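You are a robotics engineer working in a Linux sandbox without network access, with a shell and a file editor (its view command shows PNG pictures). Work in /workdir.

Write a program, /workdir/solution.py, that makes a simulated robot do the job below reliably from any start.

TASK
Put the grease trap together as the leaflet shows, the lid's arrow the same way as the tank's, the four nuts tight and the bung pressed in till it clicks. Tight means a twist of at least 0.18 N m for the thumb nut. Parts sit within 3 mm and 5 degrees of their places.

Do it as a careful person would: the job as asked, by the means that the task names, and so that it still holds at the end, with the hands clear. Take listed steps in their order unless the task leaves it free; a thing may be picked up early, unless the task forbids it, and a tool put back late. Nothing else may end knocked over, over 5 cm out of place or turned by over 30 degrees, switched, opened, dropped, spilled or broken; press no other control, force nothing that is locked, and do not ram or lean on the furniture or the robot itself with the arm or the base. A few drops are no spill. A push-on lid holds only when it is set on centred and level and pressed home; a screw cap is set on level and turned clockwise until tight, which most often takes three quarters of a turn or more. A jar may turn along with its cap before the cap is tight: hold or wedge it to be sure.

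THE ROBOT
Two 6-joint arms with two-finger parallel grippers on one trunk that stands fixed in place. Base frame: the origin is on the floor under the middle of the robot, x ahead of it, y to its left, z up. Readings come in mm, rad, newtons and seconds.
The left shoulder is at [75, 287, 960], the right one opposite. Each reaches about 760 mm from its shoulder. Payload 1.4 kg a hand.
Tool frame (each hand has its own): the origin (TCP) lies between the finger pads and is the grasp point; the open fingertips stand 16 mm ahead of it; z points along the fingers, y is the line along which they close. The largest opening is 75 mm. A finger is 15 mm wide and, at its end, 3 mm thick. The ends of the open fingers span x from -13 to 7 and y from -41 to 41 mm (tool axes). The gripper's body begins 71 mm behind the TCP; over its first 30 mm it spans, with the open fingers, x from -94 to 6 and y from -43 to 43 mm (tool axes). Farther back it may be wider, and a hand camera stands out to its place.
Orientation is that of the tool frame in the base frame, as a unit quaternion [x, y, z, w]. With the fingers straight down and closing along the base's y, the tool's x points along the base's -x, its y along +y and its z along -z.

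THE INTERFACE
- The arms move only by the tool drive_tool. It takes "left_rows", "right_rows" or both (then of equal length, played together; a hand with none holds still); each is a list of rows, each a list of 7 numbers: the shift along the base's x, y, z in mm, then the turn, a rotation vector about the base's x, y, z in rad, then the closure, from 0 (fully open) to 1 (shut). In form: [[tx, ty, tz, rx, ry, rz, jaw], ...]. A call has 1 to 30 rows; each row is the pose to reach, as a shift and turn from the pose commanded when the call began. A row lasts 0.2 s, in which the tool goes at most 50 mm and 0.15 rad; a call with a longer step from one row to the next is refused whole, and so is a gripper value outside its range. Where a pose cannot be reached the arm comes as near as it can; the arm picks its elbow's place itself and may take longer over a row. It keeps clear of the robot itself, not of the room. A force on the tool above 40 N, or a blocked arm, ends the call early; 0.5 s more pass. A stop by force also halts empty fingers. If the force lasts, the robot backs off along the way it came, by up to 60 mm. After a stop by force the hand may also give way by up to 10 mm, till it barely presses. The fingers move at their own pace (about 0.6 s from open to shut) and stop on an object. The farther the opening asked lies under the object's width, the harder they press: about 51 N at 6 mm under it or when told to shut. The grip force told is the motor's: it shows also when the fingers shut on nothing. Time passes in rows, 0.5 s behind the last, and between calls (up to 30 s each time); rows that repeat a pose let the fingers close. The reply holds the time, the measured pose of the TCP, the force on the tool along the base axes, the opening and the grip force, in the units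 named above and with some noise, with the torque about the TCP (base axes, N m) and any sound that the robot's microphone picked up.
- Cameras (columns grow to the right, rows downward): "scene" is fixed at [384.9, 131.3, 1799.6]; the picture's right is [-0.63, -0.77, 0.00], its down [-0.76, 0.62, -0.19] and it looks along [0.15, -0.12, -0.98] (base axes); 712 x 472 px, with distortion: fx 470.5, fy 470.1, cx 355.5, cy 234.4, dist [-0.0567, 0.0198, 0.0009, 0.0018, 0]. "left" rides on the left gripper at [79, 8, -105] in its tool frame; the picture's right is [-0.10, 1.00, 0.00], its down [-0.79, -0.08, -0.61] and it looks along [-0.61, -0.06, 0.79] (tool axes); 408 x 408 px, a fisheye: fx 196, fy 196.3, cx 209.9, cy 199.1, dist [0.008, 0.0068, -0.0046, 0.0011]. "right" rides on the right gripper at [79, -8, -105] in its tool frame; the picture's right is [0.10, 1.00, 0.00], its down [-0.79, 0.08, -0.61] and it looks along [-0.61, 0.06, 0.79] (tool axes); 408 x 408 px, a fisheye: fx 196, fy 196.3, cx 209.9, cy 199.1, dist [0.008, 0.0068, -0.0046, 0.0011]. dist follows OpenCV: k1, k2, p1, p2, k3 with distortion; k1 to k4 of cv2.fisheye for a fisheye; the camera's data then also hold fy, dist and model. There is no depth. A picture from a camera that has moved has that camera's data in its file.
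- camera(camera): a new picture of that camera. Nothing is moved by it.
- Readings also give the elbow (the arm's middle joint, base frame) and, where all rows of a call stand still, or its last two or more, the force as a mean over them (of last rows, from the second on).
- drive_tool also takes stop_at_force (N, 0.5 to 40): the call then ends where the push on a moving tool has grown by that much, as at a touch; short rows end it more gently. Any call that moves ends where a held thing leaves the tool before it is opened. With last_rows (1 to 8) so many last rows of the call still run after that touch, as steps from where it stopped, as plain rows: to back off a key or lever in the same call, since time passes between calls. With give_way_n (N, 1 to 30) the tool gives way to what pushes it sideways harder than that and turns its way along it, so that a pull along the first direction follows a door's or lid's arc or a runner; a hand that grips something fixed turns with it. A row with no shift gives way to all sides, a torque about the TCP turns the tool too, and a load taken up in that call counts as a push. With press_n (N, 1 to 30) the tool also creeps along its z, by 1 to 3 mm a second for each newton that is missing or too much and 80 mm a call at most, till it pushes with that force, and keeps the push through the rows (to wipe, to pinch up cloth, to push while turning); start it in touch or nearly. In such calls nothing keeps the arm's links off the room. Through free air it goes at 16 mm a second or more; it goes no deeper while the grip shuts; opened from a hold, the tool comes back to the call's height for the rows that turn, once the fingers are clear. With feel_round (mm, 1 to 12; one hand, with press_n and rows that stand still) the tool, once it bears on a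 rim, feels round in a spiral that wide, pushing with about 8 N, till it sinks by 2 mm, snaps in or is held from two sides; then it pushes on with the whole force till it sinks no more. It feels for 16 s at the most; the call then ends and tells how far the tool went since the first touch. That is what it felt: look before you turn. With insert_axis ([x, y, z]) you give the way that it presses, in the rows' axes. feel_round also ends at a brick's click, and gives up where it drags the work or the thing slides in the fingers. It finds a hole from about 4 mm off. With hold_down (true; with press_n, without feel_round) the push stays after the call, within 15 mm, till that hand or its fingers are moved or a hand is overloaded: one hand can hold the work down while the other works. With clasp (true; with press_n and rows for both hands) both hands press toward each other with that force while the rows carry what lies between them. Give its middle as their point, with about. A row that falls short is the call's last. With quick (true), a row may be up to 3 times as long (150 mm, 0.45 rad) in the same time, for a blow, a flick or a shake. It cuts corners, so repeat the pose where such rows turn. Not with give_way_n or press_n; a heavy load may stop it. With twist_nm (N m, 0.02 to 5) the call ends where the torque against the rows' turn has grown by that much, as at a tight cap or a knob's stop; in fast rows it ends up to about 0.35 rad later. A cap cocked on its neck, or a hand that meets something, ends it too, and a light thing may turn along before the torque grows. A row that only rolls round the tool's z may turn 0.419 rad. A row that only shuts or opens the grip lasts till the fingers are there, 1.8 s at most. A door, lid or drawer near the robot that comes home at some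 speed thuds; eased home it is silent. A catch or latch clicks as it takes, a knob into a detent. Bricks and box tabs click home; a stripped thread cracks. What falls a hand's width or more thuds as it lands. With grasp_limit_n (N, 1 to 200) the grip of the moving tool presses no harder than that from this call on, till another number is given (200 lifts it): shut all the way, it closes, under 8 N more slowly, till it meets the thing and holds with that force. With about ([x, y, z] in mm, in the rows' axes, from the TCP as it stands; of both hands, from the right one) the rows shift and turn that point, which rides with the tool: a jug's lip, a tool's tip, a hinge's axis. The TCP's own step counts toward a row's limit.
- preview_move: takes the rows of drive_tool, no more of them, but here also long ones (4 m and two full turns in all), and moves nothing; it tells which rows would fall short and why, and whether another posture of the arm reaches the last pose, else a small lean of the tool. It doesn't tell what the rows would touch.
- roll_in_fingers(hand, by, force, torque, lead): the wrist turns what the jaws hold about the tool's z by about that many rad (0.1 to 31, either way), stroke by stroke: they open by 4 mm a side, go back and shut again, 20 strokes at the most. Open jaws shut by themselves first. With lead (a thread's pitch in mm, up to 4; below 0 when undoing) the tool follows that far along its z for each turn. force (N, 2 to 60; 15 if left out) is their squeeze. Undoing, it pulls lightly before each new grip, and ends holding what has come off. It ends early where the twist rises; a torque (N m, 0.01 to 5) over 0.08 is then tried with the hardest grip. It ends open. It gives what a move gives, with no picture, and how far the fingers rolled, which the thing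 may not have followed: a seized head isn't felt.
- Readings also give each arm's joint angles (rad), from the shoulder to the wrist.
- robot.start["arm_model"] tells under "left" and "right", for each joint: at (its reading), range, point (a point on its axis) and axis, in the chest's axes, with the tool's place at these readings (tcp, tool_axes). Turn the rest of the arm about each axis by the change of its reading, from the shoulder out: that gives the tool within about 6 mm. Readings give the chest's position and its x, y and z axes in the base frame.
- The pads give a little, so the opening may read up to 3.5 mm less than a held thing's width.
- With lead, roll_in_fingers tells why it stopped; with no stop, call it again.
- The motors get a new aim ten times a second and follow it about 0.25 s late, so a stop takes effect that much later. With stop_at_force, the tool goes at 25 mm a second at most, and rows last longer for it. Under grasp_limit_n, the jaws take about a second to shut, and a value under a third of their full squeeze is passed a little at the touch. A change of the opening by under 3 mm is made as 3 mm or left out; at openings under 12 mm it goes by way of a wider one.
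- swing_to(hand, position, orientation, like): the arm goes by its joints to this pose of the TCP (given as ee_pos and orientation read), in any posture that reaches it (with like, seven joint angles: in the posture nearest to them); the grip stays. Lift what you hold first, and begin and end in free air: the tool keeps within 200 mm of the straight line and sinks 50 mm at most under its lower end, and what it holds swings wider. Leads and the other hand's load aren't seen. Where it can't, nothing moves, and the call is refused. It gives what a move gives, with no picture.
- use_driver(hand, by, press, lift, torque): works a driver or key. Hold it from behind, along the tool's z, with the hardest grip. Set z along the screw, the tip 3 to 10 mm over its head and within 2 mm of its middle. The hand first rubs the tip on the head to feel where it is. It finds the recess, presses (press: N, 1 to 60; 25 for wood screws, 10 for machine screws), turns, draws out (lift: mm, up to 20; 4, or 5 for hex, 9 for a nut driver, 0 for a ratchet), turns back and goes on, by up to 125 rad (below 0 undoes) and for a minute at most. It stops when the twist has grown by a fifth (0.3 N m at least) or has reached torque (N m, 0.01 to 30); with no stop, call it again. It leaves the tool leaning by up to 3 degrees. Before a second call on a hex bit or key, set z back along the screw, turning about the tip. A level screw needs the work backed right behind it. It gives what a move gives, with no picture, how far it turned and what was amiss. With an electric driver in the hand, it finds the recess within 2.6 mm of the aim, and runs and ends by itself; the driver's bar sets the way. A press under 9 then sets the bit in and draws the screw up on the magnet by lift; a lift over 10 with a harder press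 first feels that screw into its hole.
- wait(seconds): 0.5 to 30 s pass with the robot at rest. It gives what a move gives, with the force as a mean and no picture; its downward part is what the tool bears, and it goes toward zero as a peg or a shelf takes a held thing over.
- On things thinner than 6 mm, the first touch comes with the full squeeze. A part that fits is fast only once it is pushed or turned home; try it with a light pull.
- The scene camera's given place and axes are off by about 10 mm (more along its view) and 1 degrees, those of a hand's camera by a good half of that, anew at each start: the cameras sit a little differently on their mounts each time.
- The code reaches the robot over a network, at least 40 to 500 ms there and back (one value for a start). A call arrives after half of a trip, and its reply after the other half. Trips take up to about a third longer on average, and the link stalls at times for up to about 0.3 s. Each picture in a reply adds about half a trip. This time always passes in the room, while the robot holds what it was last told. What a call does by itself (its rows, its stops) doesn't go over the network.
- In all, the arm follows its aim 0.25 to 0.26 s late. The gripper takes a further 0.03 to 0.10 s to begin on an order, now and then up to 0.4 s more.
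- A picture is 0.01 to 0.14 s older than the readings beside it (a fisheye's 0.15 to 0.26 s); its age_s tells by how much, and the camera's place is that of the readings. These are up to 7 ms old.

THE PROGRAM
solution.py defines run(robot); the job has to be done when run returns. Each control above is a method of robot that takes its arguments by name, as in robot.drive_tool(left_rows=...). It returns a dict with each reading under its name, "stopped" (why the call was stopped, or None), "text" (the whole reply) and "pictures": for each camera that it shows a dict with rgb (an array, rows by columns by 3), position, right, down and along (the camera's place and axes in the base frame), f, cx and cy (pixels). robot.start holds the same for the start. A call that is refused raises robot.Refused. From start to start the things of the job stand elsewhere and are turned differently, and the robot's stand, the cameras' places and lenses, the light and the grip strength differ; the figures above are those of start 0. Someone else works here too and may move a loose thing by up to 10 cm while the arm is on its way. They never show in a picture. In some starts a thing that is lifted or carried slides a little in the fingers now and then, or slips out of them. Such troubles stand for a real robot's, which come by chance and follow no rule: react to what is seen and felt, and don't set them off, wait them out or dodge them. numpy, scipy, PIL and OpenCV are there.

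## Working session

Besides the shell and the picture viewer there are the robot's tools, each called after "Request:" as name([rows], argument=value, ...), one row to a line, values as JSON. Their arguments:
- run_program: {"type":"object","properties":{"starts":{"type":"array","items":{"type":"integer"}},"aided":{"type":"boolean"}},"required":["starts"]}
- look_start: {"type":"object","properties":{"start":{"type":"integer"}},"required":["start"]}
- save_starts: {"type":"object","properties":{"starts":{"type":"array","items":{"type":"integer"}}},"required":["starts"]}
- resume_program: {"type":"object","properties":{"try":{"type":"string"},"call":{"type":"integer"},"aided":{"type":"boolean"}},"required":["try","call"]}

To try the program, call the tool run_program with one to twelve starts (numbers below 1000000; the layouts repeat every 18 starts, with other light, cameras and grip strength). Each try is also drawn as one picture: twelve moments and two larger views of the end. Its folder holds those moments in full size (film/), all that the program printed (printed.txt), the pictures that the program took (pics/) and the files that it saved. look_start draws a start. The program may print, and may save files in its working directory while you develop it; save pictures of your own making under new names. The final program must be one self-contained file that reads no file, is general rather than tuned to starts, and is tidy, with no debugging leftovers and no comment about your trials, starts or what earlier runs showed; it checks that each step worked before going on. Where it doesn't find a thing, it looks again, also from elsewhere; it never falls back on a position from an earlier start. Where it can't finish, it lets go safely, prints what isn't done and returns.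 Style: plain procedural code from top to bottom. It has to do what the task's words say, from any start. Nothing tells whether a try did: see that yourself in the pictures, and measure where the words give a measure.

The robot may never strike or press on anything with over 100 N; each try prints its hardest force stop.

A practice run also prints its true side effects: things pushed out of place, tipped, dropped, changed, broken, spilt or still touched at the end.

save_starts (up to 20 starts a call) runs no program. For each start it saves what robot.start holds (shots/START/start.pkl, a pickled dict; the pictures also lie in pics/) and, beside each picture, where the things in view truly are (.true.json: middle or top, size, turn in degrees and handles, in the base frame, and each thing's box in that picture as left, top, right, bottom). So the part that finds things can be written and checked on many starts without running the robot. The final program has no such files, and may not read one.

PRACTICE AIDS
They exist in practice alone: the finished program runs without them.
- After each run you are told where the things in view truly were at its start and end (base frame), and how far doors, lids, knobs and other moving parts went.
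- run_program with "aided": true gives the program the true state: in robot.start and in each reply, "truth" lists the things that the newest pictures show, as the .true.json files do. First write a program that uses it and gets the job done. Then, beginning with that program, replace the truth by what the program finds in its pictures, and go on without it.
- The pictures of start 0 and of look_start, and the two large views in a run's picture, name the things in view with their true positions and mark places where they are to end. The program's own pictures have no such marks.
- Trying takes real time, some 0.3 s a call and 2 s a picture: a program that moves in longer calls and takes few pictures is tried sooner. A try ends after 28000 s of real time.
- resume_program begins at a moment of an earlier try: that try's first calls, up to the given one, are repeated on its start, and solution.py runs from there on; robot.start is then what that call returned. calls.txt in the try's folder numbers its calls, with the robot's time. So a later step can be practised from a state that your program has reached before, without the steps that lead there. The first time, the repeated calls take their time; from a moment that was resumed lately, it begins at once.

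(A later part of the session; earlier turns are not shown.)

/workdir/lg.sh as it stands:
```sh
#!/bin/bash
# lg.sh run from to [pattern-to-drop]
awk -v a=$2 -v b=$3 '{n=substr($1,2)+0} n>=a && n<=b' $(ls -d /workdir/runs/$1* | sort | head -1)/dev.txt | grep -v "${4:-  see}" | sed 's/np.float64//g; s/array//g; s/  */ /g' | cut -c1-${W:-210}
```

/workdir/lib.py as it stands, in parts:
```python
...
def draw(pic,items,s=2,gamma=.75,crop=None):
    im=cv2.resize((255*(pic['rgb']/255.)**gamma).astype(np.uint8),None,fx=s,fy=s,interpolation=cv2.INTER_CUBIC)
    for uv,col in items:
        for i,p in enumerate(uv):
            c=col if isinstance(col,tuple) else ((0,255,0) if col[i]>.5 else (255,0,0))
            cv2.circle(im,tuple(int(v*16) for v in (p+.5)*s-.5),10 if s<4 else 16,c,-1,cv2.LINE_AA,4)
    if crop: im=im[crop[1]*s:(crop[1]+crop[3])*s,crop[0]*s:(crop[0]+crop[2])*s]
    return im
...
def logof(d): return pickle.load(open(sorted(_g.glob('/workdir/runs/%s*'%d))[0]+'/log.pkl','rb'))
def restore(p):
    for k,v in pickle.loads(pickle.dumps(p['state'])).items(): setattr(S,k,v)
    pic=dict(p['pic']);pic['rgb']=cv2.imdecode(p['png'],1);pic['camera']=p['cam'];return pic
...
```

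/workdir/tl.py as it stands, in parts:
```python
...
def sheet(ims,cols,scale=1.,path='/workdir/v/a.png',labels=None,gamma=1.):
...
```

```bash
cd /workdir && cat src/e_filter.py src/g_survey.py
```

```text
# ---------------------------------------------------------------- what is known, and how well

class S:
    """The state of the run."""


ARM_SIGMA = {"base": np.array([13, 13, 10, .015, .015, .015]), "offset": np.full(6, .05), "gain": np.full(6, .008),
             "sag": np.array([.01, 3, 4, 8, 8, .01]) / 1000, "backlash": np.full(6, .001), "give": np.full(6, .03),
             "play": np.array([1.3, 1.2, 1.3, 2, 2.5, 2.5]) / 1000, "tool": np.array([1, 1, 2, .008, .008, .001]),
             "mount": np.array([4, 4, 6.5, .008, .008, .008])}
MIDDLE_JOINTS = np.array([0, .6, 1.3, .7, 1.57, 0])
SLOTS = {key: slice(6 * k, 6 * k + 6) for k, key in enumerate(
    [(hand, what) for hand in HANDS for what in ARM_SIGMA] + ["scene", *SHAPES])}
GOOD_MATCH = .7
ON_SUPPORT = (2, 2, .3, .2 * DEG, .2 * DEG, 1 * DEG)


class Trouble(Exception):
    """A step did not work; the text says what went wrong."""


def reset_slot(key, sigma):
    k = SLOTS[key]
    S.x[k], S.cov[k, :], S.cov[:, k] = 0, 0, 0
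    S.cov[k, k] = np.diag(np.square(sigma))


def take_reply(reply):
    """Notes the readings; the play of a joint that has moved is less well known."""
    S.reply = reply
    for hand in HANDS:
        read = pose(reply[hand + "_ee_pos"], Rotation.from_quat(reply[hand + "_orientation"]).as_matrix())
        q = np.array(reply[hand + "_joint angles"])[[0, 1, 3, 4, 5, 6]]
        tool = arm_chain(hand, q)[0]
        trust = np.array([8, 8, 8, 1200, 1200, 1200.])
        gap = np.r_[read[:3, 3] - tool[:3, 3], turn_vector(read[:3, :3] @ tool[:3, :3].T)] * trust
        J = arm_jacobian(hand, q) * trust[:, None]
        q = q + np.linalg.solve(J.T @ J + 1000. ** 2 * np.eye(6), J.T @ gap)
        k, keep = SLOTS[hand, "play"], np.exp(-np.maximum(abs(q - S.q.get(hand, q)) - .001, 0) / .1)
        S.x[k] *= keep
        S.cov[k, :] *= keep[:, None]
        S.cov[:, k] *= keep
        S.cov[k, k] += np.diag((1 - keep ** 2) * ARM_SIGMA["play"] ** 2)
        S.q[hand], S.opening[hand] = q, reply[hand + "_opening"]
        S.read[hand] = read
        S.aim.setdefault(hand, read)
        S.lag[hand] = trailing(hand)


def held_by(hand):
    return next((name for name, parent in S.parent.items() if parent == hand), None)


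def load_torque(hand, q):
    """Joint torques (N m) from the weight of what the hand carries."""
    name = held_by(hand)
    if name is None:
        return np.zeros(6)
    middle = apply(arm_chain(hand, q)[0], local_pose(name)[:3, 3])
    return -WEIGHT[name] / 1000 * arm_jacobian(hand, q, middle)[2]


def trailing(hand):
    """How far each joint trails its command, beyond what the load explains."""
    return arm_joints(hand, S.aim[hand])[0] - S.q[hand] + load_torque(hand, S.q[hand]) / STIFFNESS


def joint_error(hand, q, x, lag):
    """How far the true joint angles lie from the readings q, while the joints trail their commands by the lag."""
    offset, gain, sag, backlash, give, play = (x[SLOTS[hand, k]] for k in list(ARM_SIGMA)[1:7])
    torque = own_weight_torque(hand, q) + load_torque(hand, q)
    return offset + gain * (q - MIDDLE_JOINTS) + sag * torque + backlash * np.tanh(lag / .003) + give * lag + play


def base_error(hand, x):
    return pose(shoulder(hand)) @ nudge(x[SLOTS[hand, "base"]]) @ pose(-shoulder(hand))


def true_joints(hand, tool):
    """The true joint angles and the arm's stretch for a true pose of the tool."""
    tool = inverse(base_error(hand, S.x)) @ tool @ inverse(nudge(S.x[SLOTS[hand, "tool"]]))
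    return arm_joints(hand, tool, .26)


def local_pose(name, x=None):
    return S.base[name] @ nudge((S.x if x is None else x)[SLOTS[name]])


def where(name, x=None):
    """The true pose, in the base frame, of a thing or of a hand's tool."""
    x = S.x if x is None else x
    if name in HANDS:
        q = S.q[name] + joint_error(name, S.q[name], x, S.lag[name])
        return base_error(name, x) @ arm_chain(name, q)[0] @ nudge(x[SLOTS[name, "tool"]])
    parent = S.parent[name]
    return local_pose(name, x) if parent is None else where(parent, x) @ local_pose(name, x)


def camera_at(camera, x=None):
    x = S.x if x is None else x
    if camera == "scene":
        return S.base["scene"] @ nudge(x[SLOTS["scene"]])
    return where(camera, x) @ S.base[camera] @ nudge(x[SLOTS[camera, "mount"]])


def put(name, parent, world_pose, sigma=ON_SUPPORT):
    """Notes that a thing now stands on, or is held by, the parent."""
    base = world_pose if parent is None else inverse(where(parent)) @ world_pose
    S.parent[name], S.base[name] = parent, base
    reset_slot(name, sigma)


def loosen(name, sigma, frame=np.eye(4)):
    """Allows that a thing has shifted since it was last seen; sigma is meant in the given frame of the thing."""
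    R = frame[:3, :3]
    A = np.block([[R, np.cross(frame[:3, 3], R.T).T], [np.zeros((3, 3)), R]]) * sigma
    S.cov[SLOTS[name], SLOTS[name]] += A @ A.T


def linearise(camera, name, x):
    """The pose of a thing in a camera's frame, and how it changes with the state."""
    keys, link = ["scene"] if camera == "scene" else [(camera, what) for what in ARM_SIGMA], name
    while link is not None:
        keys += [(link, what) for what in ARM_SIGMA] if link in HANDS else [link]
        link = S.parent.get(link)
    seen = inverse(camera_at(camera, x)) @ where(name, x)
    H = np.zeros((6, len(x)))
    for i in {i for key in keys for i in range(SLOTS[key].start, SLOTS[key].stop)}:
        shifted = x.copy()
        shifted[i] += 1e-5
        H[:, i] = between(seen, inverse(camera_at(camera, shifted)) @ where(name, shifted)) / 1e-5
    return seen, H


def absorb(camera, name, fit, seen, H, doubt=1):
    """Kalman update by one fit, which is never trusted beyond a small floor."""
    floor = np.diag(np.square([.25, .25, .25, .002, .002, .002])) * doubt ** 2
    soften = np.linalg.inv(np.eye(6) + fit["information"] @ floor)
    information, pull = soften @ fit["information"], soften @ fit["pull"]
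    x = S.x
    for again in (True, False):
        gain = S.cov @ H.T @ np.linalg.inv(np.eye(6) + information @ H @ S.cov @ H.T)
        away = between(seen, fit["pose"])
        x = S.x + gain @ (information @ (away + H @ (x - S.x)) + pull)
        if not again or np.linalg.norm(away[3:]) < .02:
            break
        seen, H = linearise(camera, name, x)
    S.x, S.cov = x, S.cov - gain @ information @ H @ S.cov
    S.cov = (S.cov + S.cov.T) / 2


# ---------------------------------------------------------------- looking

def snapshot(camera):
    """A picture; if a hand's camera has crept on since the last readings, another one after a pause."""
    for _ in range(3):
        picture = {**S.robot.camera(camera=camera)["pictures"][camera], "camera": camera}
        if camera == "scene":
            break
        mount = inverse(S.read[camera]) @ camera_pose(picture)
        crept = np.linalg.norm(between(S.mount[camera], mount) * (1, 1, 1, 200, 200, 200))
        S.mount[camera] = S.mount[camera] @ nudge(between(S.mount[camera], mount) * (.3 if crept < 2.5 else .05))
        if crept < 1.6:
            break
        log("crept", float(crept))  #dev
        take_reply(S.robot.wait(seconds=.5))
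    return picture


def blockers(camera, skip):
    """The solids, in the camera's frame, of the hand and of all things but the skipped ones.

    A carried thing is grown a little, so that its outline is not taken for an edge that lies just behind it."""
    eye = camera_at(camera)
    solids = [(planes - (0, 0, 0, 1.2 * (S.parent[name] in HANDS))) @ inverse(where(name)) @ eye
              for name in S.parent if name not in (*skip, "trunk") for planes in SHAPES[name]["solids"]]
    if camera == "scene":
        solids += [planes @ eye for hand in HANDS for planes in arm_solids(hand, S.q[hand])]
    elif camera not in skip:
        solids += [planes @ inverse(where(camera)) @ eye for planes in gripper_solids(S.opening[camera])]
    return solids


def try_fit(picture, name, part=None, skip=()):
    """Fits a thing where it is expected, without yet believing the result."""
    camera = picture["camera"]
    seen, H = linearise(camera, name, S.x)
    cov = H @ S.cov @ H.T + np.diag(np.square([.3, .3, .3, .002, .002, .002]))
    fit = fit_shape(picture, part or SHAPES[name], seen, cov, blockers(camera, (name, *skip)))
    return fit, seen, H


def see(picture, name, part=None, skip=(), least=.55, doubt=1):
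    """Updates the state from a thing in a picture.  True if it is there, None if too little of it could show."""
    fit, seen, H = try_fit(picture, name, part, skip)
    if fit is None or name == "tank" and S.parent["lid"] in HANDS and fit["count"] < 45:
        return None
    if fit["match"] < least:
        return False
    absorb(picture["camera"], name, fit, seen, H, doubt)
    return True


def see_again(picture, name, **how):
    """Like see, but if a thing fits poorly, allows for more play in the arm and tries again."""
    found = see(picture, name, least=GOOD_MATCH, **how)
    if found is False:
        if picture["camera"] in HANDS:
            k = SLOTS[picture["camera"], "play"]
            S.cov[k, k] += np.diag(np.square(3 * ARM_SIGMA["play"]))
        found = see(picture, name, least=.6, **how)
    return found


def see_kit(picture):
    """Gets a camera's bearings, roughly from the board and all on it as one shape, then from the board's edges."""
    to_board = inverse(where("board"))
    places = {name: to_board @ where(name) for name in BOARD_PLACE if S.parent[name] not in HANDS}
    see_again(picture, "board", part=kit_shape(places), skip=["board", *places], doubt=3)
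    see(picture, "board", least=GOOD_MATCH)


def see_fingers(picture):
    hand = picture["camera"]
    return see(picture, hand, finger_outline(S.opening[hand]), skip=SHAPES)


def look(hand, *names):
    """Takes a picture with a hand's camera and fits the named things; tells which were found."""
    picture = snapshot(hand)
    found = {name: see_kit(picture) if name == "board" else see_again(picture, name) if name == "tank"
             else see(picture, name) for name in names}
    if held_by(hand) is None and S.opening[hand] > 35 and S.finger_looks[hand] < 6:
        S.finger_looks[hand] += bool(see_fingers(picture))
    S.picture = picture
    return found


# ---------------------------------------------------------------- finding the kit

def begin(robot):
    S.robot, S.x, S.cov = robot, np.zeros(6 * len(SLOTS)), np.zeros((6 * len(SLOTS),) * 2)
    S.q, S.lag, S.opening, S.aim, S.read, S.mount, S.parent = {}, {}, {}, {}, {}, {}, {}
    S.finger_looks, S.working, S.oriented = {hand: 0 for hand in HANDS}, None, []
    S.first_axes, S.blocked, S.jaws = {}, [], dict(JAWS)
    take_reply(robot.start)
    S.jaw = {hand: closure(S.opening[hand]) for hand in HANDS}
    pictures = {camera: {**picture, "camera": camera} for camera, picture in robot.start["pictures"].items()}
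    S.base = {"scene": camera_pose(pictures["scene"])}
    reset_slot("scene", (8, 8, 15, .015, .015, .015))
    put("trunk", None, np.eye(4), np.zeros(6))
    for hand in HANDS:
        for what, sigma in ARM_SIGMA.items():
            reset_slot((hand, what), sigma)
        S.x[SLOTS[hand, "backlash"]] = np.array([-2.3, -.9, -.4, -.4, -.5, -.5]) / 1000
        S.x[SLOTS[hand, "give"]] = -.05
        S.base[hand] = S.mount[hand] = inverse(S.aim[hand]) @ camera_pose(pictures[hand])
        see_fingers(pictures[hand])
    return pictures["scene"]


def colour_maps(picture):
    """How red, orange, yellow and blue each pixel is, from 0 to 1, whatever the light."""
    r, g, b = np.moveaxis(np.log(cv2.GaussianBlur(picture["rgb"], (0, 0), .7).astype(np.float32) + 12), 2, 0)
    warm, cool = r - g - np.median(r - g), g - b - np.median(g - b)
    maps = {RED: (warm - 1.3 * abs(cool) - .15) / .25, ORANGE: np.minimum(warm - .15, cool - .25) / .15,
            YELLOW: (cool - 1.5 * abs(warm - .1) - .3) / .25, BLUE: np.minimum(-warm - .1, -cool - .15) / .15}
    return {colour: np.clip(m, 0, 1) for colour, m in maps.items()}


def board_guesses(picture, height):
    """Poses of the board that put the coloured parts on the picture's coloured patches, best first."""
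    maps, to_camera, cell = colour_maps(picture), inverse(camera_at("scene")), 5
    x, y = np.meshgrid(np.arange(-100, 1200, cell), np.arange(-1000, 1000, cell), indexing="ij")
    spots = [(RED, nut, (0, 0, 16)) for nut in NUTS] + [
        (ORANGE, "bung", (0, 0, 16)), (YELLOW, "lid", (-40, -45, 6)), (YELLOW, "lid", (40, -45, 6)),
        (YELLOW, "weir", (0, 0, 60)), (BLUE, "baffle", (0, -35, 75)), (BLUE, "baffle", (0, 35, 75))]
    layers = []
    for colour, name, point in spots:
        spot = apply(BOARD_PLACE[name], point)
        uv = project(picture, apply(to_camera, np.stack([x, y, np.full(x.shape, height + spot[2])], -1)))
        layer = cv2.remap(cv2.dilate(maps[colour], np.ones((3, 3))), uv.astype(np.float32), None, cv2.INTER_LINEAR)
        layers.append((spot, cv2.GaussianBlur(layer, (0, 0), 1.2)))
    guesses = []
    for yaw in np.arange(0, 360, 2) * DEG:
        total = 0
        for spot, layer in layers:
            shift = rot_z(yaw) @ spot / cell
            total = total + cv2.warpAffine(layer, np.array([[1, 0, -shift[1]], [0, 1, -shift[0]]]), layer.shape[::-1])
        k = np.argmax(total)
        guesses.append((total.flat[k], pose((x.flat[k], y.flat[k], height), rot_z(yaw))))
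    best = []
    for score, M in sorted(guesses, key=lambda guess: -guess[0]):
        if all(np.linalg.norm(between(M, other) * (1, 1, 1, 0, 0, 300)) > 60 for other in best):
            best.append(M)
    return best[:3]


def find_board(picture):
    """Finds the board with its parts in a picture of the scene camera."""
    kit, sigma, fits = kit_shape(BOARD_PLACE), (12, 12, 20, .1 * DEG, .1 * DEG, 2.5 * DEG), []
    for guess in board_guesses(picture, 750):
        put("board", None, guess, sigma)
        fit = try_fit(picture, "board", kit)[0]
        fits += [(fit["score"], guess)] if fit else []
    if not fits:
        return False
    put("board", None, max(fits, key=lambda fit: fit[0])[1], sigma)
    if not see(picture, "board", kit, least=.5):
        return False
    for name, place in BOARD_PLACE.items():
        put(name, "board", where("board") @ place)
    S.table = where("board")[2, 3] - TABLE_BELOW_BOARD
    return True



# ---------------------------------------------------------------- finding a thing that is not where it was

ROUND = ["pipe", "bung", *NUTS]


def ground(point):
    """The height of the board, or else of the table, under a point."""
    x, y, _ = apply(inverse(where("board")), point)
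    on_board = abs(x) < 360 and abs(y) < 140
    return apply(where("board"), (x, y, 0 if on_board else -TABLE_BELOW_BOARD))[2]


def on_ground(point, turn):
    """The pose of a thing that stands upright on the board or the table under a point."""
    board = where("board")[:3, :3]
    return pose((*point[:2], ground(point)), board @ rot_z(turn - heading(board[:, 0])))


def edge_layer(picture, x, y, z):
    """The picture's colour gradients as they would lie on a level plane."""
    X = apply(inverse(camera_at(picture["camera"])), np.stack([x, y, np.full(x.shape, z)], -1))
    uv = project(picture, X)
    flat = cv2.remap(picture["rgb"], uv.astype(np.float32), None, cv2.INTER_LINEAR).astype(np.float32)
    inside = in_picture(picture, X, uv)[..., None]
    return [cv2.Sobel(flat, -1, *order) / 8 * inside for order in ((0, 1), (1, 0))]


def edge_response(layer, angle, colour):
    """Where the layer has an edge that faces the given way, from 0 to 1."""
    c, s = np.cos(angle), np.sin(angle)
    across, along = c * layer[0] + s * layer[1], c * layer[1] - s * layer[0]
    e = np.maximum(-across @ colour, 0) if any(colour) else np.linalg.norm(across, axis=2)
    e = np.maximum(e - np.linalg.norm(along, axis=2), 0).astype(np.float32)
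    return cv2.dilate(e * e / (e * e + 5 ** 2), np.ones((3, 3)))


def scan(picture, name, radius):
    """Upright poses round the last known place that put the thing's upper edges on edges of the picture."""
    edges = SHAPES[name]["edges"]
    edges = edges[edges[:, 8] > .9]
    edges = edges[::len(edges) // 90 + 1]
    centre, size, cell = where(name)[:3, 3], np.hypot(edges[:, 0], edges[:, 1]).max(), 2
    inner, border = int(radius / cell), int(size / cell) + 2
    x, y = centre[:2, None, None] + cell * np.mgrid[-inner - border:inner + border, -inner - border:inner + border]
    turns = heading(where(name)[:3, 0]) + (np.zeros(1) if name in ROUND else np.arange(-90 * DEG, 90 * DEG, 5 / size))
    guesses = []
    for height in {round(ground(centre + (*corner, 0))) for corner in circle(radius, sides=8)} | {round(ground(centre))}:
        layers, responses = {z: edge_layer(picture, x, y, height + z) for z in set(edges[:, 2].round())}, {}
        best, best_turn = np.zeros((2, 2 * inner, 2 * inner))
        for turn in turns:
            total = 0
            for e in placed(pose(R=rot_z(turn)), shape([edges]))["edges"]:
                key = round(e[2]), round(heading(e[9:12]) / (15 * DEG)) % 24, tuple(e[16:19])
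                if key not in responses:
                    responses[key] = edge_response(layers[key[0]], key[1] * 15 * DEG, key[2])
                i, j = border + np.rint(e[:2] / cell).astype(int)
                total = total + responses[key][i:i + 2 * inner, j:j + 2 * inner]
            best_turn[total > best], best = turn, np.maximum(best, total)
        best = cv2.GaussianBlur(best, (0, 0), .7)
        for i, j in np.argwhere((best == cv2.dilate(best, np.ones((7, 7)))) & (best > .3 * len(edges))):
            spot = (x[i + border, j + border], y[i + border, j + border], height)
            guesses.append((best[i, j], pose(spot, rot_z(best_turn[i, j]))))
    scene, points = obstacles(name, *riders(name)), edges[:, :3] * (1, 1, .7)
    guesses = [M for _, M in sorted(guesses, key=lambda guess: -guess[0])[:40] if abs(ground(M[:3, 3]) - M[2, 3]) < 4]
    return [M for M in guesses if distance(apply(M, points), scene) > 3][:6]


def riders(name):
    return [other for other, parent in S.parent.items() if parent == name]


def best_guess(picture, name, parent, guesses, sigma, least, lowest):
    """Notes a thing at the guessed pose that fits best, if any has the least match and the lowest score."""
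    known, trials = (S.parent[name], S.base[name], S.x.copy(), S.cov.copy()), []
    for guess in guesses:
        put(name, parent, guess, sigma)
        fit = try_fit(picture, name)[0]
        log("  guess", name, guess[:3, 3], heading(guess[:3, 0]) / DEG, *((fit["count"], float(fit["match"]), float(fit["score"])) if fit else ()))  #dev
        if fit and fit["match"] > least and fit["score"] > lowest and fit["count"] > 11:
            trials.append((fit["score"], guess))
        S.parent[name], S.base[name], S.x, S.cov = known[0], known[1], known[2].copy(), known[3].copy()
    if trials:
        put(name, parent, max(trials, key=lambda trial: trial[0])[1], sigma)
        see(picture, name)
    return bool(trials)


def search(picture, name, radius, rival=None):
    """Searches a picture for a thing round its last known place, and notes it where it fits better than the rival."""
    least, lowest = (max(GOOD_MATCH, rival["match"] + .1), rival["score"]) if rival else (GOOD_MATCH, 0)
    guesses = [] if name in SLOT_X else scan(picture, name, radius)
    return best_guess(picture, name, "board", guesses, (3, 3, .7, .005, .005, .04), least, lowest)


def find(picture, name):
    """Like see, but a thing that fits poorly where it was is searched for round there."""
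    fit = try_fit(picture, name)[0]
    if fit and fit["match"] < GOOD_MATCH and S.parent[name] == "board" and search(picture, name, 130, fit):
        return True
    return see(picture, name)


def seek(hand, name):
    """Looks for a thing from above, from several places, and last with the scene camera."""
    centre = where(name)[:3, 3] * (1, 1, 0) + (S.table + 270) * UP
    bearing = heading(centre - shoulder(hand))
    for shift, turn in [((-40, 0), 0), ((-60, 90), -.5), ((-60, -90), .5), ((-160, 0), 0), (None, 0)]:
        if shift is None:
            park(hand)
            picture = snapshot("scene")
        else:
            spot = centre + rot_z(bearing) @ (*shift, 0)
            outward = (spot - shoulder(hand)) * (1, 1, 0)
            spot += unit(outward) * (np.clip(np.linalg.norm(outward), 250, 560) - np.linalg.norm(outward))
            travel(hand, leaned_into_reach(hand, pose(spot, tool_axes(bearing + turn, 30 * DEG))))
            picture = snapshot(hand)
        see_kit(picture)
        if name != "tank":
            find(picture, "tank")
        if see(picture, name, least=GOOD_MATCH - .1 * (name in SLOT_X)) or search(picture, name, 160 if shift else 300):
            return
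    raise Trouble(f"the {name} is not to be seen")
```

```bash
cd /workdir && cat lib.py show.py s58.py lf.sh; cat dev/wrap.py | head -120; ./lf.sh 058_start150 190 335 | cut -c1-200 | head -120
```

```text
import glob as _g, sys as _s
for _f in sorted(_g.glob('/workdir/src/[a-y]_*.py')): exec(compile(open(_f).read(),_f,'exec'))
from tl import load,sheet,rundir
def draw(pic,items,s=2,gamma=.75,crop=None):
    im=cv2.resize((255*(pic['rgb']/255.)**gamma).astype(np.uint8),None,fx=s,fy=s,interpolation=cv2.INTER_CUBIC)
    for uv,col in items:
        for i,p in enumerate(uv):
            c=col if isinstance(col,tuple) else ((0,255,0) if col[i]>.5 else (255,0,0))
            cv2.circle(im,tuple(int(v*16) for v in (p+.5)*s-.5),10 if s<4 else 16,c,-1,cv2.LINE_AA,4)
    if crop: im=im[crop[1]*s:(crop[1]+crop[3])*s,crop[0]*s:(crop[0]+crop[2])*s]
    return im
def truth_pose(l,name,k=0,z=752.):
    t=[t for t in l['truth'] if name in t['name']][k]
    return pose(t['centre'][:2]+[z],rot_z(t['yaw']*DEG))
def adj(M):
    R,p=M[:3,:3],M[:3,3];A=np.zeros((6,6));A[:3,:3]=A[3:,3:]=R;A[:3,3:]=np.cross(p,R.T).T;return A
def ortho(pic,M,o,ex,ey,w,h,s):
    a,b=np.meshgrid(np.arange(0,w,1/s),np.arange(0,h,1/s))
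    P=np.array(o)+a[...,None]*np.array(ex)+b[...,None]*np.array(ey)
    uv=project(pic,apply(M,P)).astype(np.float32)
    return cv2.remap(pic['rgb'],uv[...,0],uv[...,1],cv2.INTER_CUBIC)
import pickle
from tl import plot
def logof(d): return pickle.load(open(sorted(_g.glob('/workdir/runs/%s*'%d))[0]+'/log.pkl','rb'))
def restore(p):
    for k,v in pickle.loads(pickle.dumps(p['state'])).items(): setattr(S,k,v)
    pic=dict(p['pic']);pic['rgb']=cv2.imdecode(p['png'],1);pic['camera']=p['cam'];return pic
class _Fake:
    def __init__(s,n): s.start=pickle.load(open('/workdir/shots/%d/start.pkl'%n,'rb'))
LAY=pickle.load(open('/workdir/lay.pkl','rb'))
def ideal(n):
    global see_fingers
    f=see_fingers;see_fingers=lambda p:None
    begin(_Fake(n));see_fingers=f
    put('board',None,LAY[n]@inverse(BOARD_PLACE['tank']))
    for name,place in BOARD_PLACE.items(): put(name,'board',where('board')@place)
    S.table=740
def log(*a): print(*[('%.2f'%x) if isinstance(x,float) else x for x in a])
def tell(*a): pass
def wrap(a): return (a + np.pi) % (2 * np.pi) - np.pi
"""show.py run n1 n2 ... [crop=x,y,w,h] [s=2] [raw=1]"""
from lib import *
import sys
L=logof(sys.argv[1]);ns=[int(a) for a in sys.argv[2:] if '=' not in a];o=dict(a.split('=') for a in sys.argv[2:] if '=' in a)
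crop=eval(o['crop']) if 'crop' in o else None;s=int(o.get('s',1 if crop is None else 3));ims=[];lab=[]
for p in L['pics']:
    if p['n'] in ns or not ns:
        pic=restore(p);ims.append(draw(pic,[] if 'raw' in o else [(f['uv'],f['matches']) for f in p['fits'] if 'uv' in f],s,crop=crop));lab.append(p['n'])
sheet(ims,int(o.get('cols',min(len(ims),max(1,1700//ims[0].shape[1])))),labels=lab)
import sys,glob,re,numpy as np
np.set_printoptions(precision=1,suppress=True,linewidth=200)
R=[]
for d in sorted(sum((glob.glob('/workdir/runs/%s*'%a) for a in sys.argv[1:]),[])):
    L=[re.sub(' +',' ',l) for l in open(d+'/dev.txt')];T=[];st='rim'
    for l in L:
        m=re.search(r'truth strainer \[(.*?)\] yaw (\S+) tilt (\S+) \| belief \[(.*?)\] yaw (\S+) tilt (\S+)',l)
        if m: T.append((np.array(m.group(1).split(),float),np.array(m.group(4).split(),float),float(m.group(6))))
        if 'done strainer' in l: st='handle'
        if 'done centring' in l: break
        if '] left ' in l and len(T)>1:
            (a,b,t),(c,e,_)=T[-2],T[-1];o=np.array([-73,0,18])
            print(d[14:],st,'held true',a-o,'bel',b-o,t,'| left true',(c-o)[:2],'bel',e-o);R.append((st=='rim',*(a-o)[:2],*(b-o)[:2],*(c-o)[:2],*(e-o)[:2]))
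R=np.array(R)
for k in (1,0):
    r=R[R[:,0]==k][:,1:];print('rim' if k else 'handle',len(r),'held true',r[:,:2].mean(0),r[:,:2].std(0),'bel',r[:,2:4].std(0),'left-held',(r[:,4:6]-r[:,:2]).mean(0),(r[:,4:6]-r[:,:2]).std(0),'true-bel',(r[:,4:6]-r[:,6:]).mean(0),(r[:,4:6]-r[:,6:]).std(0))
#!/bin/bash
W=${W:-200} /workdir/lg.sh $1 $2 $3 "^ \|  see\|  load\|trace\|guess${4:+\\|$4}" | grep -v "^$" | sed 's/ T \[.*open/ open/; s/ lag .*//; s/\.00//g'


# ================================================================ development harness (not in the final program)
import pickle as _pk, time as _time, copy as _copy, traceback as _tb, base64 as _b64, zlib as _zl
np.set_printoptions(precision=1, suppress=True, linewidth=220)
DEV = dict(n=0, truth=None, pics=[], calls=[], t0=_time.time())
def _state(): return _copy.deepcopy({k: v for k, v in vars(S).items() if not k.startswith('__') and k not in ('robot', 'picture', 'reply')})
class _Proxy:
    def __init__(s, r): s.r = r; s.start = r.start; s.Refused = r.Refused
    def __getattr__(s, name):
        f = getattr(s.r, name)
        def call(**k):
            out = f(**k); DEV['n'] += 1
            if out.get('truth') and name == 'camera': DEV['truth'] = out['truth']
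            if name == 'camera':
                DEV['pics'].append(dict(n=DEV['n'], cam=k['camera'], pic={a: b for a, b in out['pictures'][k['camera']].items() if a != 'rgb'}, png=cv2.imencode('.png', out['pictures'][k['camera']]['rgb'])[1], state=_state(), truth=out.get('truth'), fits=[], note=DEV.get('note')))
            else:
                DEV['calls'].append(dict(n=DEV['n'], name=name, k=k, out={a: b for a, b in out.items() if a not in ('pictures', 'truth')}, note=DEV.get('note')))
                for l in out['text'].split('\n'):
                    if not any(l.startswith(p) for p in ('stops so far', 'time_s', 'left_', 'right_', 'chest', 'left joints allow', 'right joints allow')) and l.strip(): log('!!', l[:260])
            return out
        return call
_lines = []
def log(*a):
    s = '[%d] ' % DEV['n'] + ' '.join(('%.2f' % x) if isinstance(x, float) else str(x) for x in a); _lines.append(s)
    open('dev.txt', 'a').write(s + '\n')
_tf0 = try_fit
def try_fit(picture, name, *a, **k):
    fit, seen, H = _tf0(picture, name, *a, **k)
    if DEV['pics']: DEV['pics'][-1]['fits'].append(dict(name=name, seen=seen, **({k: fit[k] for k in ('pose', 'match', 'count', 'matches', 'information', 'score')} | {'uv': fit['samples']['uv']} if fit else {})))
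    return fit, seen, H
_see0 = see
def see(picture, name, *a, **k):
    before = inverse(camera_at(picture['camera'])) @ where(name)
    r = _see0(picture, name, *a, **k)
    f = DEV['pics'][-1]['fits'][-1] if DEV['pics'] and DEV['pics'][-1]['fits'] else {}
    log('  see', picture['camera'], name, r, *((f['count'], float(f['match'])) if 'count' in f else ()), between(before, inverse(camera_at(picture['camera'])) @ where(name)) * [1, 1, 1, 57.3, 57.3, 57.3])
    return r
_TN = dict(tank='tank', screen='screen', baffle='baffle', weir='weir', strainer='strainer', pipe='pipe', lid='lid', bung='bung', nut='nut')
_HH = dict(tank=66, screen=45, baffle=46, weir=36, strainer=46, pipe=40, lid=16, bung=12.5, nut=9)
def truth_of(name):
    key = name.split()[0]; c = [t for t in DEV['truth'] or [] if key in t['name'] and 'leaflet' not in t['name']]
    if not c: return None
    p = apply(where(name), (0, 0, _HH[key]))
    return min(c, key=lambda t: np.linalg.norm(np.array(t['centre']) - p))
def tell(name):
    """truth and belief, both in the tank's frame"""
    t, k = truth_of(name), truth_of('tank') or DEV.get('tank')
    if t is None or k is None: return log('  truth', name, 'not shown')
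    DEV['tank'] = k; W = pose(k['centre'][:2] + [752], rot_z(k['yaw'] * DEG)); M = inverse(where('tank')) @ where(name)
    log('  truth', name, apply(inverse(W), t['centre']) - (0, 0, _HH[name.split()[0]]), 'yaw', t['yaw'] - k['yaw'], 'tilt', t['tilt'], '| belief', apply(M, (0, 0, _HH[name.split()[0]])) - (0, 0, _HH[name.split()[0]]), 'yaw %.1f tilt %.1f' % (heading(M[:3, 0]) / DEG, np.arccos(min(M[2, 2], 1)) / DEG))
def checkpoint(label):
    DEV['note'] = label; log('== ' + label, 't=%.0f real=%.0f' % (S.reply['time_s'], _time.time() - DEV['t0']))
    _pk.dump(_state(), open('ck_%d.pkl' % DEV['n'], 'wb'))
RESUME = None
def resumed(robot):
    if RESUME is None: return False
    for k, v in _pk.loads(_zl.decompress(_b64.b64decode(RESUME[1]))).items(): setattr(S, k, v)
    S.robot = robot; DEV['n'] = RESUME[0]; take_reply(robot.wait(seconds=.5)); return True
def _dev_run(main):
    def run(robot):
        robot = _Proxy(robot); DEV['truth'] = robot.start.get('truth')
        try: main(robot)
        except BaseException as e:
            log('EXC', _tb.format_exc()[-1500:]); print('EXC', repr(e))
        log('end real=%.0f' % (_time.time() - DEV['t0']))
        _pk.dump(dict(pics=DEV['pics'], calls=DEV['calls']), open('log.pkl', 'wb'))
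    return run
def rd(hand): 
    r=S.reply;return 'F',np.array(r[hand+'_contact_force']),'T',np.array(r[hand+'_wrist_torque'])*100,'open',r[hand+'_opening'],'grip',r[hand+'_finger_force'],'lag',trailing(hand)*1e3
def rel(name,to='tank'):
    M=inverse(where(to))@where(name);return M[:3,3],'tilt',np.arctan2(M[:2,2],M[2,2])/DEG
_att0=attempt
def attempt(what,*a):
    S.step=what; r=_att0(what,*a)
    if DEV.get('stop')==what: raise SystemExit
    return r
_ck0=checkpoint
def checkpoint(label):
    S.done=label.startswith('done '); _ck0(label)
    DEV['nt']=DEV.get('nt',0)+label.startswith('trouble')
    if DEV.get('stop')==label or DEV['nt']>=DEV.get('troubles',99): raise SystemExit
def resumed_at(robot,steps):
    if not resumed(robot): return 0
    return [s[0] for s in steps].index(S.step)+S.done
_begin0=begin
def begin(robot): return _begin0(robot) if RESUME is None else None
_res0=resumed
def resumed(robot):
    r=_res0(robot)
    if r and not hasattr(S,'jaws'):
        S.jaws=dict(JAWS); S.first_axes={k:where('board')[:3,:3] for k in S.drawn_from}
    return r
def trace(name):
    hand=S.parent[name]; c=apply(inverse(where('tank')@GOAL[name])@where(name),[(0,-60.8,0),(0,60.8,0)])+(0,0,18)
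    log('  trace',c.ravel(),*rd(hand)[:2])
    if DEV.get('trace'): S.robot.camera(camera=hand); tell(name)
[192] truth strainer [-73.7 -1.5 41. ] yaw 0 tilt 1 | belief [-73.3 -0.4 42.7] yaw 90.4 tilt 0.3
[192] 28 F [ 1.7 1.2 -2.1] open 57.20 grip 50.10
[196] truth strainer [-73.3 -3.7 18. ] yaw -1 tilt 0 | belief [-72.7 -2.1 18.7] yaw 89.8 tilt 0.5
[196] left True [1.8 0.7 0.5]
[196] == done strainer t=309 real=371
[196] plan strainer 13.78 left lean 0.0 [ 0. 0. 83.] 35 take reach/room 36 11.10 short 0 leave reach/room [34, 24] 10.90
[204] truth strainer [-73.3 -3.7 18. ] yaw -1 tilt 0 | belief [-73.3 -2.7 17.7] yaw 89.6 tilt 1.0
[206] closing in [-0.7 1.3 -1.1 -0.5 -0.3 0. ] F [-3.8 3.1 -0.6] open 24.50 grip 0.10
[210] closing in [ 0.6 -0.3 0.2 0.1 0.3 -0.1] F [ 3.1 0.1 -0.2] open 24.50 grip 0.10
[210] closed in [ 0.6 -0.3 0.2 0.1 0.3 -0.1]
[210] == round strainer t=331 real=384
[211] shut F [-0.2 0.6 0.9] open 11.50 grip 50.20
[212] lifted 0 20.31 [ 4.3 0.1 3.9 0.1 0.7 -0.2] F [-0.7 0.9 -2.8] open 11.50 grip 50
[212] truth strainer [-73.3 -3.7 18. ] yaw -1 tilt 0 | belief [-76. -2.8 37.9] yaw 89.5 tilt 0.5
[212] == took strainer t=335 real=386
[214] truth strainer [-73. -2.8 19. ] yaw 0 tilt 1 | belief [-74.7 -2.9 19.1] yaw 90.0 tilt 0.7
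[217] truth strainer [-70.9 0.8 21. ] yaw 0 tilt 0 | belief [-72.2 0.4 21.2] yaw 89.7 tilt 0.2
[220] truth strainer [-74. 0.7 19. ] yaw 1 tilt 1 | belief [-74.9 0. 18.7] yaw 90.6 tilt 0.8
[223] truth strainer [-72.4 -0.9 22. ] yaw -1 tilt 0 | belief [-73.7 -0.8 22.3] yaw 89.5 tilt 0.4
[226] truth strainer [-73.4 -0.6 22. ] yaw -1 tilt 0 | belief [-74.1 -0.8 21.8] yaw 89.3 tilt 0.5
[228] 4 F [-0.5 -0.2 -1.4] open 11.50 grip 49.70
[232] truth strainer [-72.1 0.1 18. ] yaw -1 tilt 0 | belief [-75.7 -1.7 20.5] yaw 89.3 tilt 0.4
[232] left True [3.2 2.5 0.4]
[232] TROUBLE centring the strainer the strainer stands aside of its place
[232] == trouble centring the strainer t=355 real=404
[234] plan strainer 13.67 left lean 0.0 [ 0. 0. 83.] 35 take reach/room 39 10 short 0 leave reach/room [36, 27] 10.90
[238] truth strainer [-72.1 0.1 18. ] yaw -1 tilt 0 | belief [-76.6 -0.6 19.6] yaw 89.3 tilt 0.4
[240] closing in [ 6.6 -2.5 2. 0.4 0.8 -0.7] F [-3.9 2.3 0.8] open 23.80 grip 0
[245] closing in [-0.2 -0.7 -0.2 -0.2 -0.5 0.1] F [ 7.4 -3.5 -1.3] open 23.80 grip 0.10
[245] closed in [-0.2 -0.7 -0.2 -0.2 -0.5 0.1]
[245] == round strainer t=372 real=415
[246] shut F [-0.9 0.6 0.7] open 11.50 grip 50
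[247] lifted 0 17.22 [ 6.6 -0.7 6.1 0.2 0.7 -0.3] F [ 0. 0.3 -3.6] open 11.50 grip 50.40
[248] lifted 1.50 27.50 [-1.9 1.2 -0.5 -0.4 -0.1 0.3] F [-3.9 1.6 -3.1] open 11.50 grip 50.40
[248] truth strainer [-72.1 0.1 18. ] yaw -1 tilt 0 | belief [-76.8 -0.2 46. ] yaw 89.1 tilt 0.8
[248] == took strainer t=378 real=418
[250] truth strainer [-70.8 -2.4 19. ] yaw 0 tilt 1 | belief [-76. -2.4 19.6] yaw 89.8 tilt 0.5
[253] truth strainer [-69.8 -2.7 19. ] yaw 0 tilt 1 | belief [-75.7 -2.2 19.9] yaw 90.0 tilt 0.5
[256] truth strainer [-69.5 -1.7 19. ] yaw 0 tilt 1 | belief [-75.7 -1.8 19.8] yaw 90.1 tilt 0.4
[259] truth strainer [-69.5 -1.7 19. ] yaw 0 tilt 1 | belief [-75.9 -1.7 19.7] yaw 90.3 tilt 0.5
[262] truth strainer [-69.3 -0.8 19. ] yaw 0 tilt 0 | belief [-75.3 -1. 19.5] yaw 89.8 tilt 0.2
[264] 4 F [-0.3 0.5 -0.9] open 11.50 grip 49.80
[268] truth strainer [-71.8 -2.1 18. ] yaw 0 tilt 0 | belief [-71.4 -2.8 20. ] yaw 89.9 tilt 0.5
[268] left True [3.3 2. 0.5]
[268] TROUBLE centring the strainer the strainer stands aside of its place
[268] == trouble centring the strainer t=398 real=438
[270] plan strainer 14.08 left lean 0.0 [ 0. 0. 83.] 35 take reach/room 38 12.60 short 0 leave reach/room [37, 28] 10.90
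[274] truth strainer [-71.8 -2.1 18. ] yaw 0 tilt 0 | belief [-72.5 -2.5 19.4] yaw 89.4 tilt 1.0
[276] closing in [-2.4 0.3 -1.3 -0.3 -0.3 0.1] F [-2.7 1.8 1.4] open 23.80 grip 0.10
[279] closing in [-0.2 -0.5 0.5 -0.2 0.2 -0.1] F [-0.4 0.8 0.2] open 23.80 grip 0.20
[279] closed in [-0.2 -0.5 0.5 -0.2 0.2 -0.1]
[279] == round strainer t=413 real=450
[280] shut F [0.9 0.3 1.8] open 11.50 grip 50.20
[281] lifted 0 17.97 [ 6.7 -0.2 5.1 0.2 1. -0.3] F [ 0.6 -0.1 -3.7] open 11.50 grip 49.80
[282] lifted 1.50 28.56 [-2. 2. -1.7 -0.5 -0.2 0.2] F [ 4.7 -0.6 -1.6] open 11.50 grip 50
[282] truth strainer [-71.8 -2.1 18. ] yaw 0 tilt 0 | belief [-71. 0. 47.7] yaw 89.6 tilt 1.0
[282] == took strainer t=418 real=453
[284] truth strainer [-71.8 -2.1 19. ] yaw 0 tilt 1 | belief [-72.8 -2.1 19.5] yaw 90.1 tilt 0.1
[287] truth strainer [-73.4 -0.6 18. ] yaw 0 tilt 0 | belief [-73.9 -0.4 19.2] yaw 89.7 tilt 0.4
[290] crept 1.83
[292] truth strainer [-73.7 -1.5 22. ] yaw 1 tilt 0 | belief [-74.4 -1.1 22.6] yaw 90.5 tilt 0.2
[295] truth strainer [-71.5 -1.2 22. ] yaw 0 tilt 0 | belief [-72.4 -0.7 22.9] yaw 89.4 tilt 0.7
[295] 4 F [-0.6 0. -1.8] open 11.50 grip 50.20
[299] truth strainer [-72.4 -0.9 18. ] yaw 0 tilt 0 | belief [-76. -2.2 20.1] yaw 90.1 tilt 0.2
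[299] left True [3.6 2.1 0.2]
[299] TROUBLE centring the strainer the strainer stands aside of its place
[299] == trouble centring the strainer t=436 real=467
[301] plan strainer 13.64 left lean 0.0 [ 0. 0. 83.] 35 take reach/room 41 9.60 short 0 leave reach/room [37, 28] 10.90
[306] truth strainer [-72.4 -0.9 18. ] yaw 0 tilt 0 | belief [-76.8 -1.4 19.6] yaw 89.7 tilt 0.5
[308] closing in [-0.5 0.3 -1.2 -0.2 -0.2 0.2] F [-3.6 2. -0.3] open 23.80 grip 0.10
[308] closed in [-0.5 0.3 -1.2 -0.2 -0.2 0.2]
[308] == round strainer t=449 real=475
[309] shut F [-4.6 2.4 -0.3] open 11.50 grip 50
[310] lifted 0 17.47 [ 7.4 -0.7 5.1 0.4 0.9 -0.4] F [-0.6 0.9 -3.3] open 11.50 grip 49.70
[311] lifted 1.50 26.28 [-0.4 0.7 -0.1 -0.3 0.1 -0. ] F [ 2.5 -0.5 -2.7] open 11.50 grip 49.90
[311] truth strainer [-72.4 -0.9 18. ] yaw 0 tilt 0 | belief [-77.2 -0.3 45.3] yaw 90.1 tilt 0.5
[311] == took strainer t=454 real=478
[313] truth strainer [-70.5 -1.4 18. ] yaw 0 tilt 0 | belief [-74.5 -1.3 19.7] yaw 90.2 tilt 0.1
[316] truth strainer [-69.5 -1.7 18. ] yaw -1 tilt 0 | belief [-74.5 -1.8 19.7] yaw 89.6 tilt 0.4
[319] truth strainer [-69.5 -1.7 23. ] yaw 0 tilt 0 | belief [-74.4 -1.6 23.5] yaw 89.8 tilt 0.3
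[322] truth strainer [-70.2 -0.5 22. ] yaw -1 tilt 1 | belief [-74.5 -0.2 23.9] yaw 89.5 tilt 0.8
[325] truth strainer [-70.2 -0.5 20. ] yaw 0 tilt 0 | belief [-74.4 -0.4 21.6] yaw 90.0 tilt 0.5
[327] 4 F [ 4.3 -3. -1.2] open 11.50 grip 49.80
[331] truth strainer [-69.9 0.5 18. ] yaw 0 tilt 0 | belief [-71.1 0.4 18.4] yaw 89.9 tilt 0.8
[331] left True [1.4 0.5 0.8]
[331] == done centring the strainer t=474 real=497
[331] plan pipe 4.25 right lean 0.0 [-0. 0. 72.] 50 take reach/room 73 16 short 0 leave reach/room [96, 60] 3
```

```bash
cd /workdir && python3 - <<'E'
from lib import *
L=logof('058_start150')
for p in L['pics']:
    if p['n'] in (196,204,232,238,299,331):
        print(p['n'],p['cam'],[(f['name'],f.get('count'),round(f.get('match',0),2)) for f in p['fits']])
E
python3 show.py 058_start150 196 232 238 331 s=2 cols=2
```

```text
196 right [('tank', 515, np.float64(0.83)), ('strainer', 104, np.float64(0.86)), ('right', 131, np.float64(0.89))]
232 left [('tank', 349, np.float64(0.84)), ('strainer', 84, np.float64(0.81))]
238 left [('board', 799, np.float64(0.83)), ('board', 85, np.float64(0.9)), ('tank', 415, np.float64(0.84)), ('strainer', 67, np.float64(0.81)), ('strainer', 67, np.float64(0.81))]
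299 left [('tank', 343, np.float64(0.85)), ('strainer', 85, np.float64(0.83))]
331 left [('tank', 349, np.float64(0.83)), ('strainer', 113, np.float64(0.84))]
```

View /workdir/v/a.png

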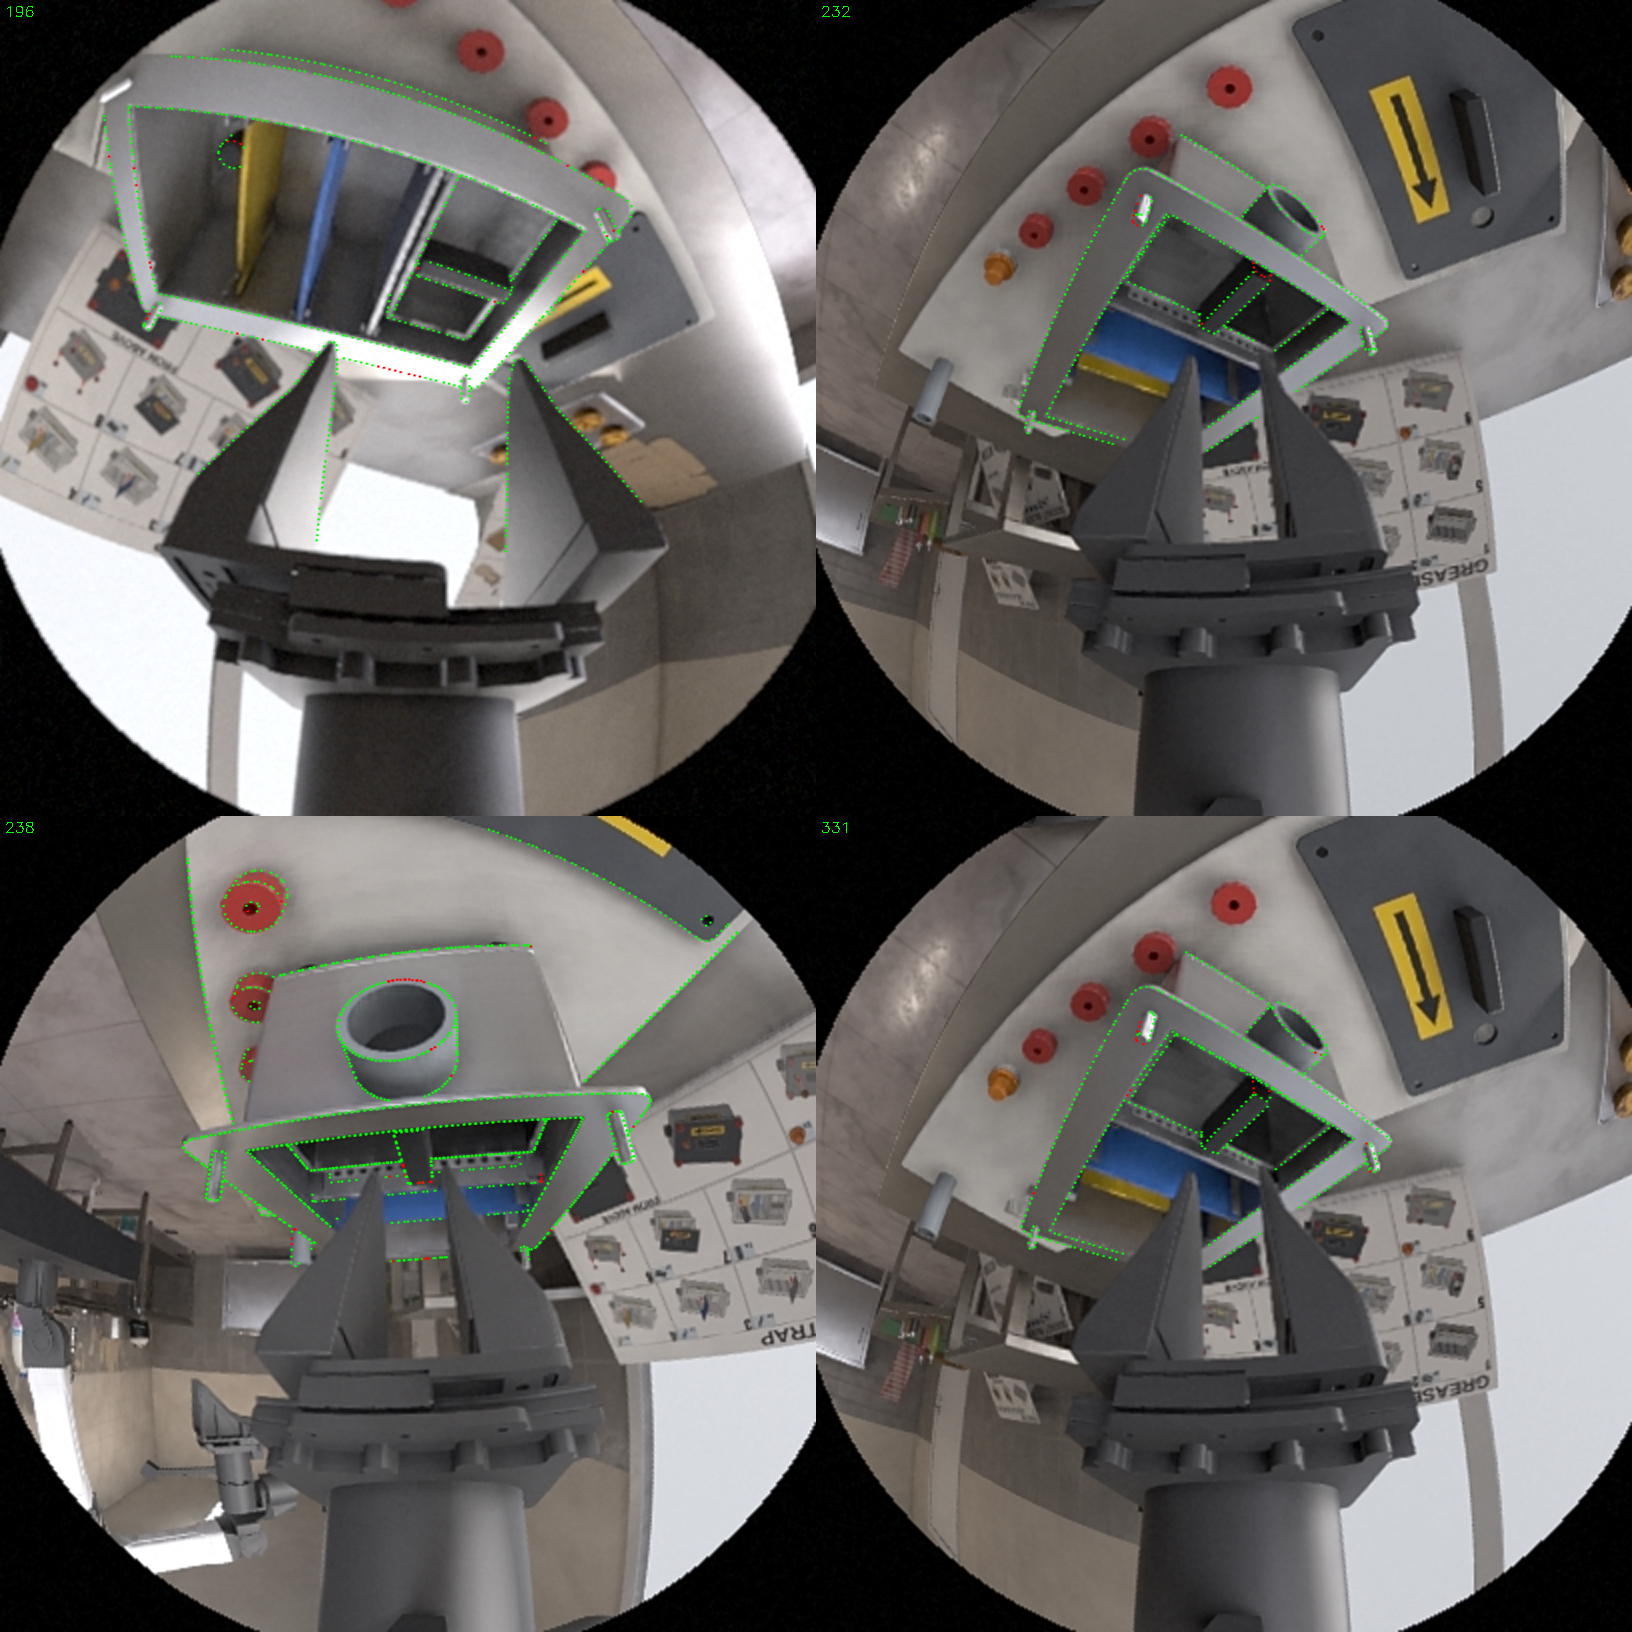

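```bash
cd /workdir && cat > z1.py <<'E'
from lib import *
import sys
ims=[];lab=[]
for a in sys.argv[1:]:
    run,n=a.split(':');L=logof(run);p=[p for p in L['pics'] if p['n']==int(n)][0];pic=restore(p)
    f=[f for f in p['fits'] if f['name']=='strainer'][-1];c=f['uv'].mean(0).astype(int)
    x0,y0=max(c[0]-65,0),max(c[1]-55,0)
    g=np.median(pic['rgb'][y0:y0+110,x0:x0+130]);pic['rgb']=np.clip(pic['rgb']*(100/g),0,255).astype(np.uint8)
    ims.append(draw(pic,[],4,crop=(x0,y0,130,110)));lab.append(a[-7:])
sheet(ims,3,labels=lab)
E
grep -h "left True\|left False" runs/058_start149/dev.txt | sed -n 4,6p; grep -h "left True\|left False" runs/058_start147/dev.txt | sed -n 5,7p;  grep -h "left True\|left False" runs/058_start151/dev.txt | sed -n 4,5p;grep -h "left True\|left False" runs/058_start155/dev.txt | sed -n 4,6p
```

```text
[83] left True [0.4 1.1 0. ]
[120] left True [0.2 0.9 0.2]
[171] left True [ 0.1 -0.6  0.2]
[59] left True [0.7 6.7 0.5]
[106] left True [0.2 1.2 0.1]
[145] left True [0.2 1.3 0.3]
[46] left True [0.2 2.2 0.1]
[80] left True [0.1 0.6 0.2]
[98] left True [0.2 0.8 0.2]
[138] left True [2.  0.6 0.5]
[141]   see left left True 115 0.87 [ 0.1 -0.  -0.2 -0.1 -0.  -0.2]
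```

```bash
cd /workdir && for s in 149 147 151 155; do echo $s $(grep -h -B1 "\] left True\|\] left False" runs/058_start$s/dev.txt | grep "truth strainer" | cut -d' ' -f1); done
```

```text
149 [213] [251]
147 [214] [245] [268]
151 [146] [171]
155 [138] [168] [202]
```

```bash
cd /workdir && python3 z1.py 058_start150:196 058_start150:232 058_start150:331 058_start149:213 058_start149:251 058_start147:214 058_start147:245 058_start151:146 058_start155:168
```

```text
(no output)
```

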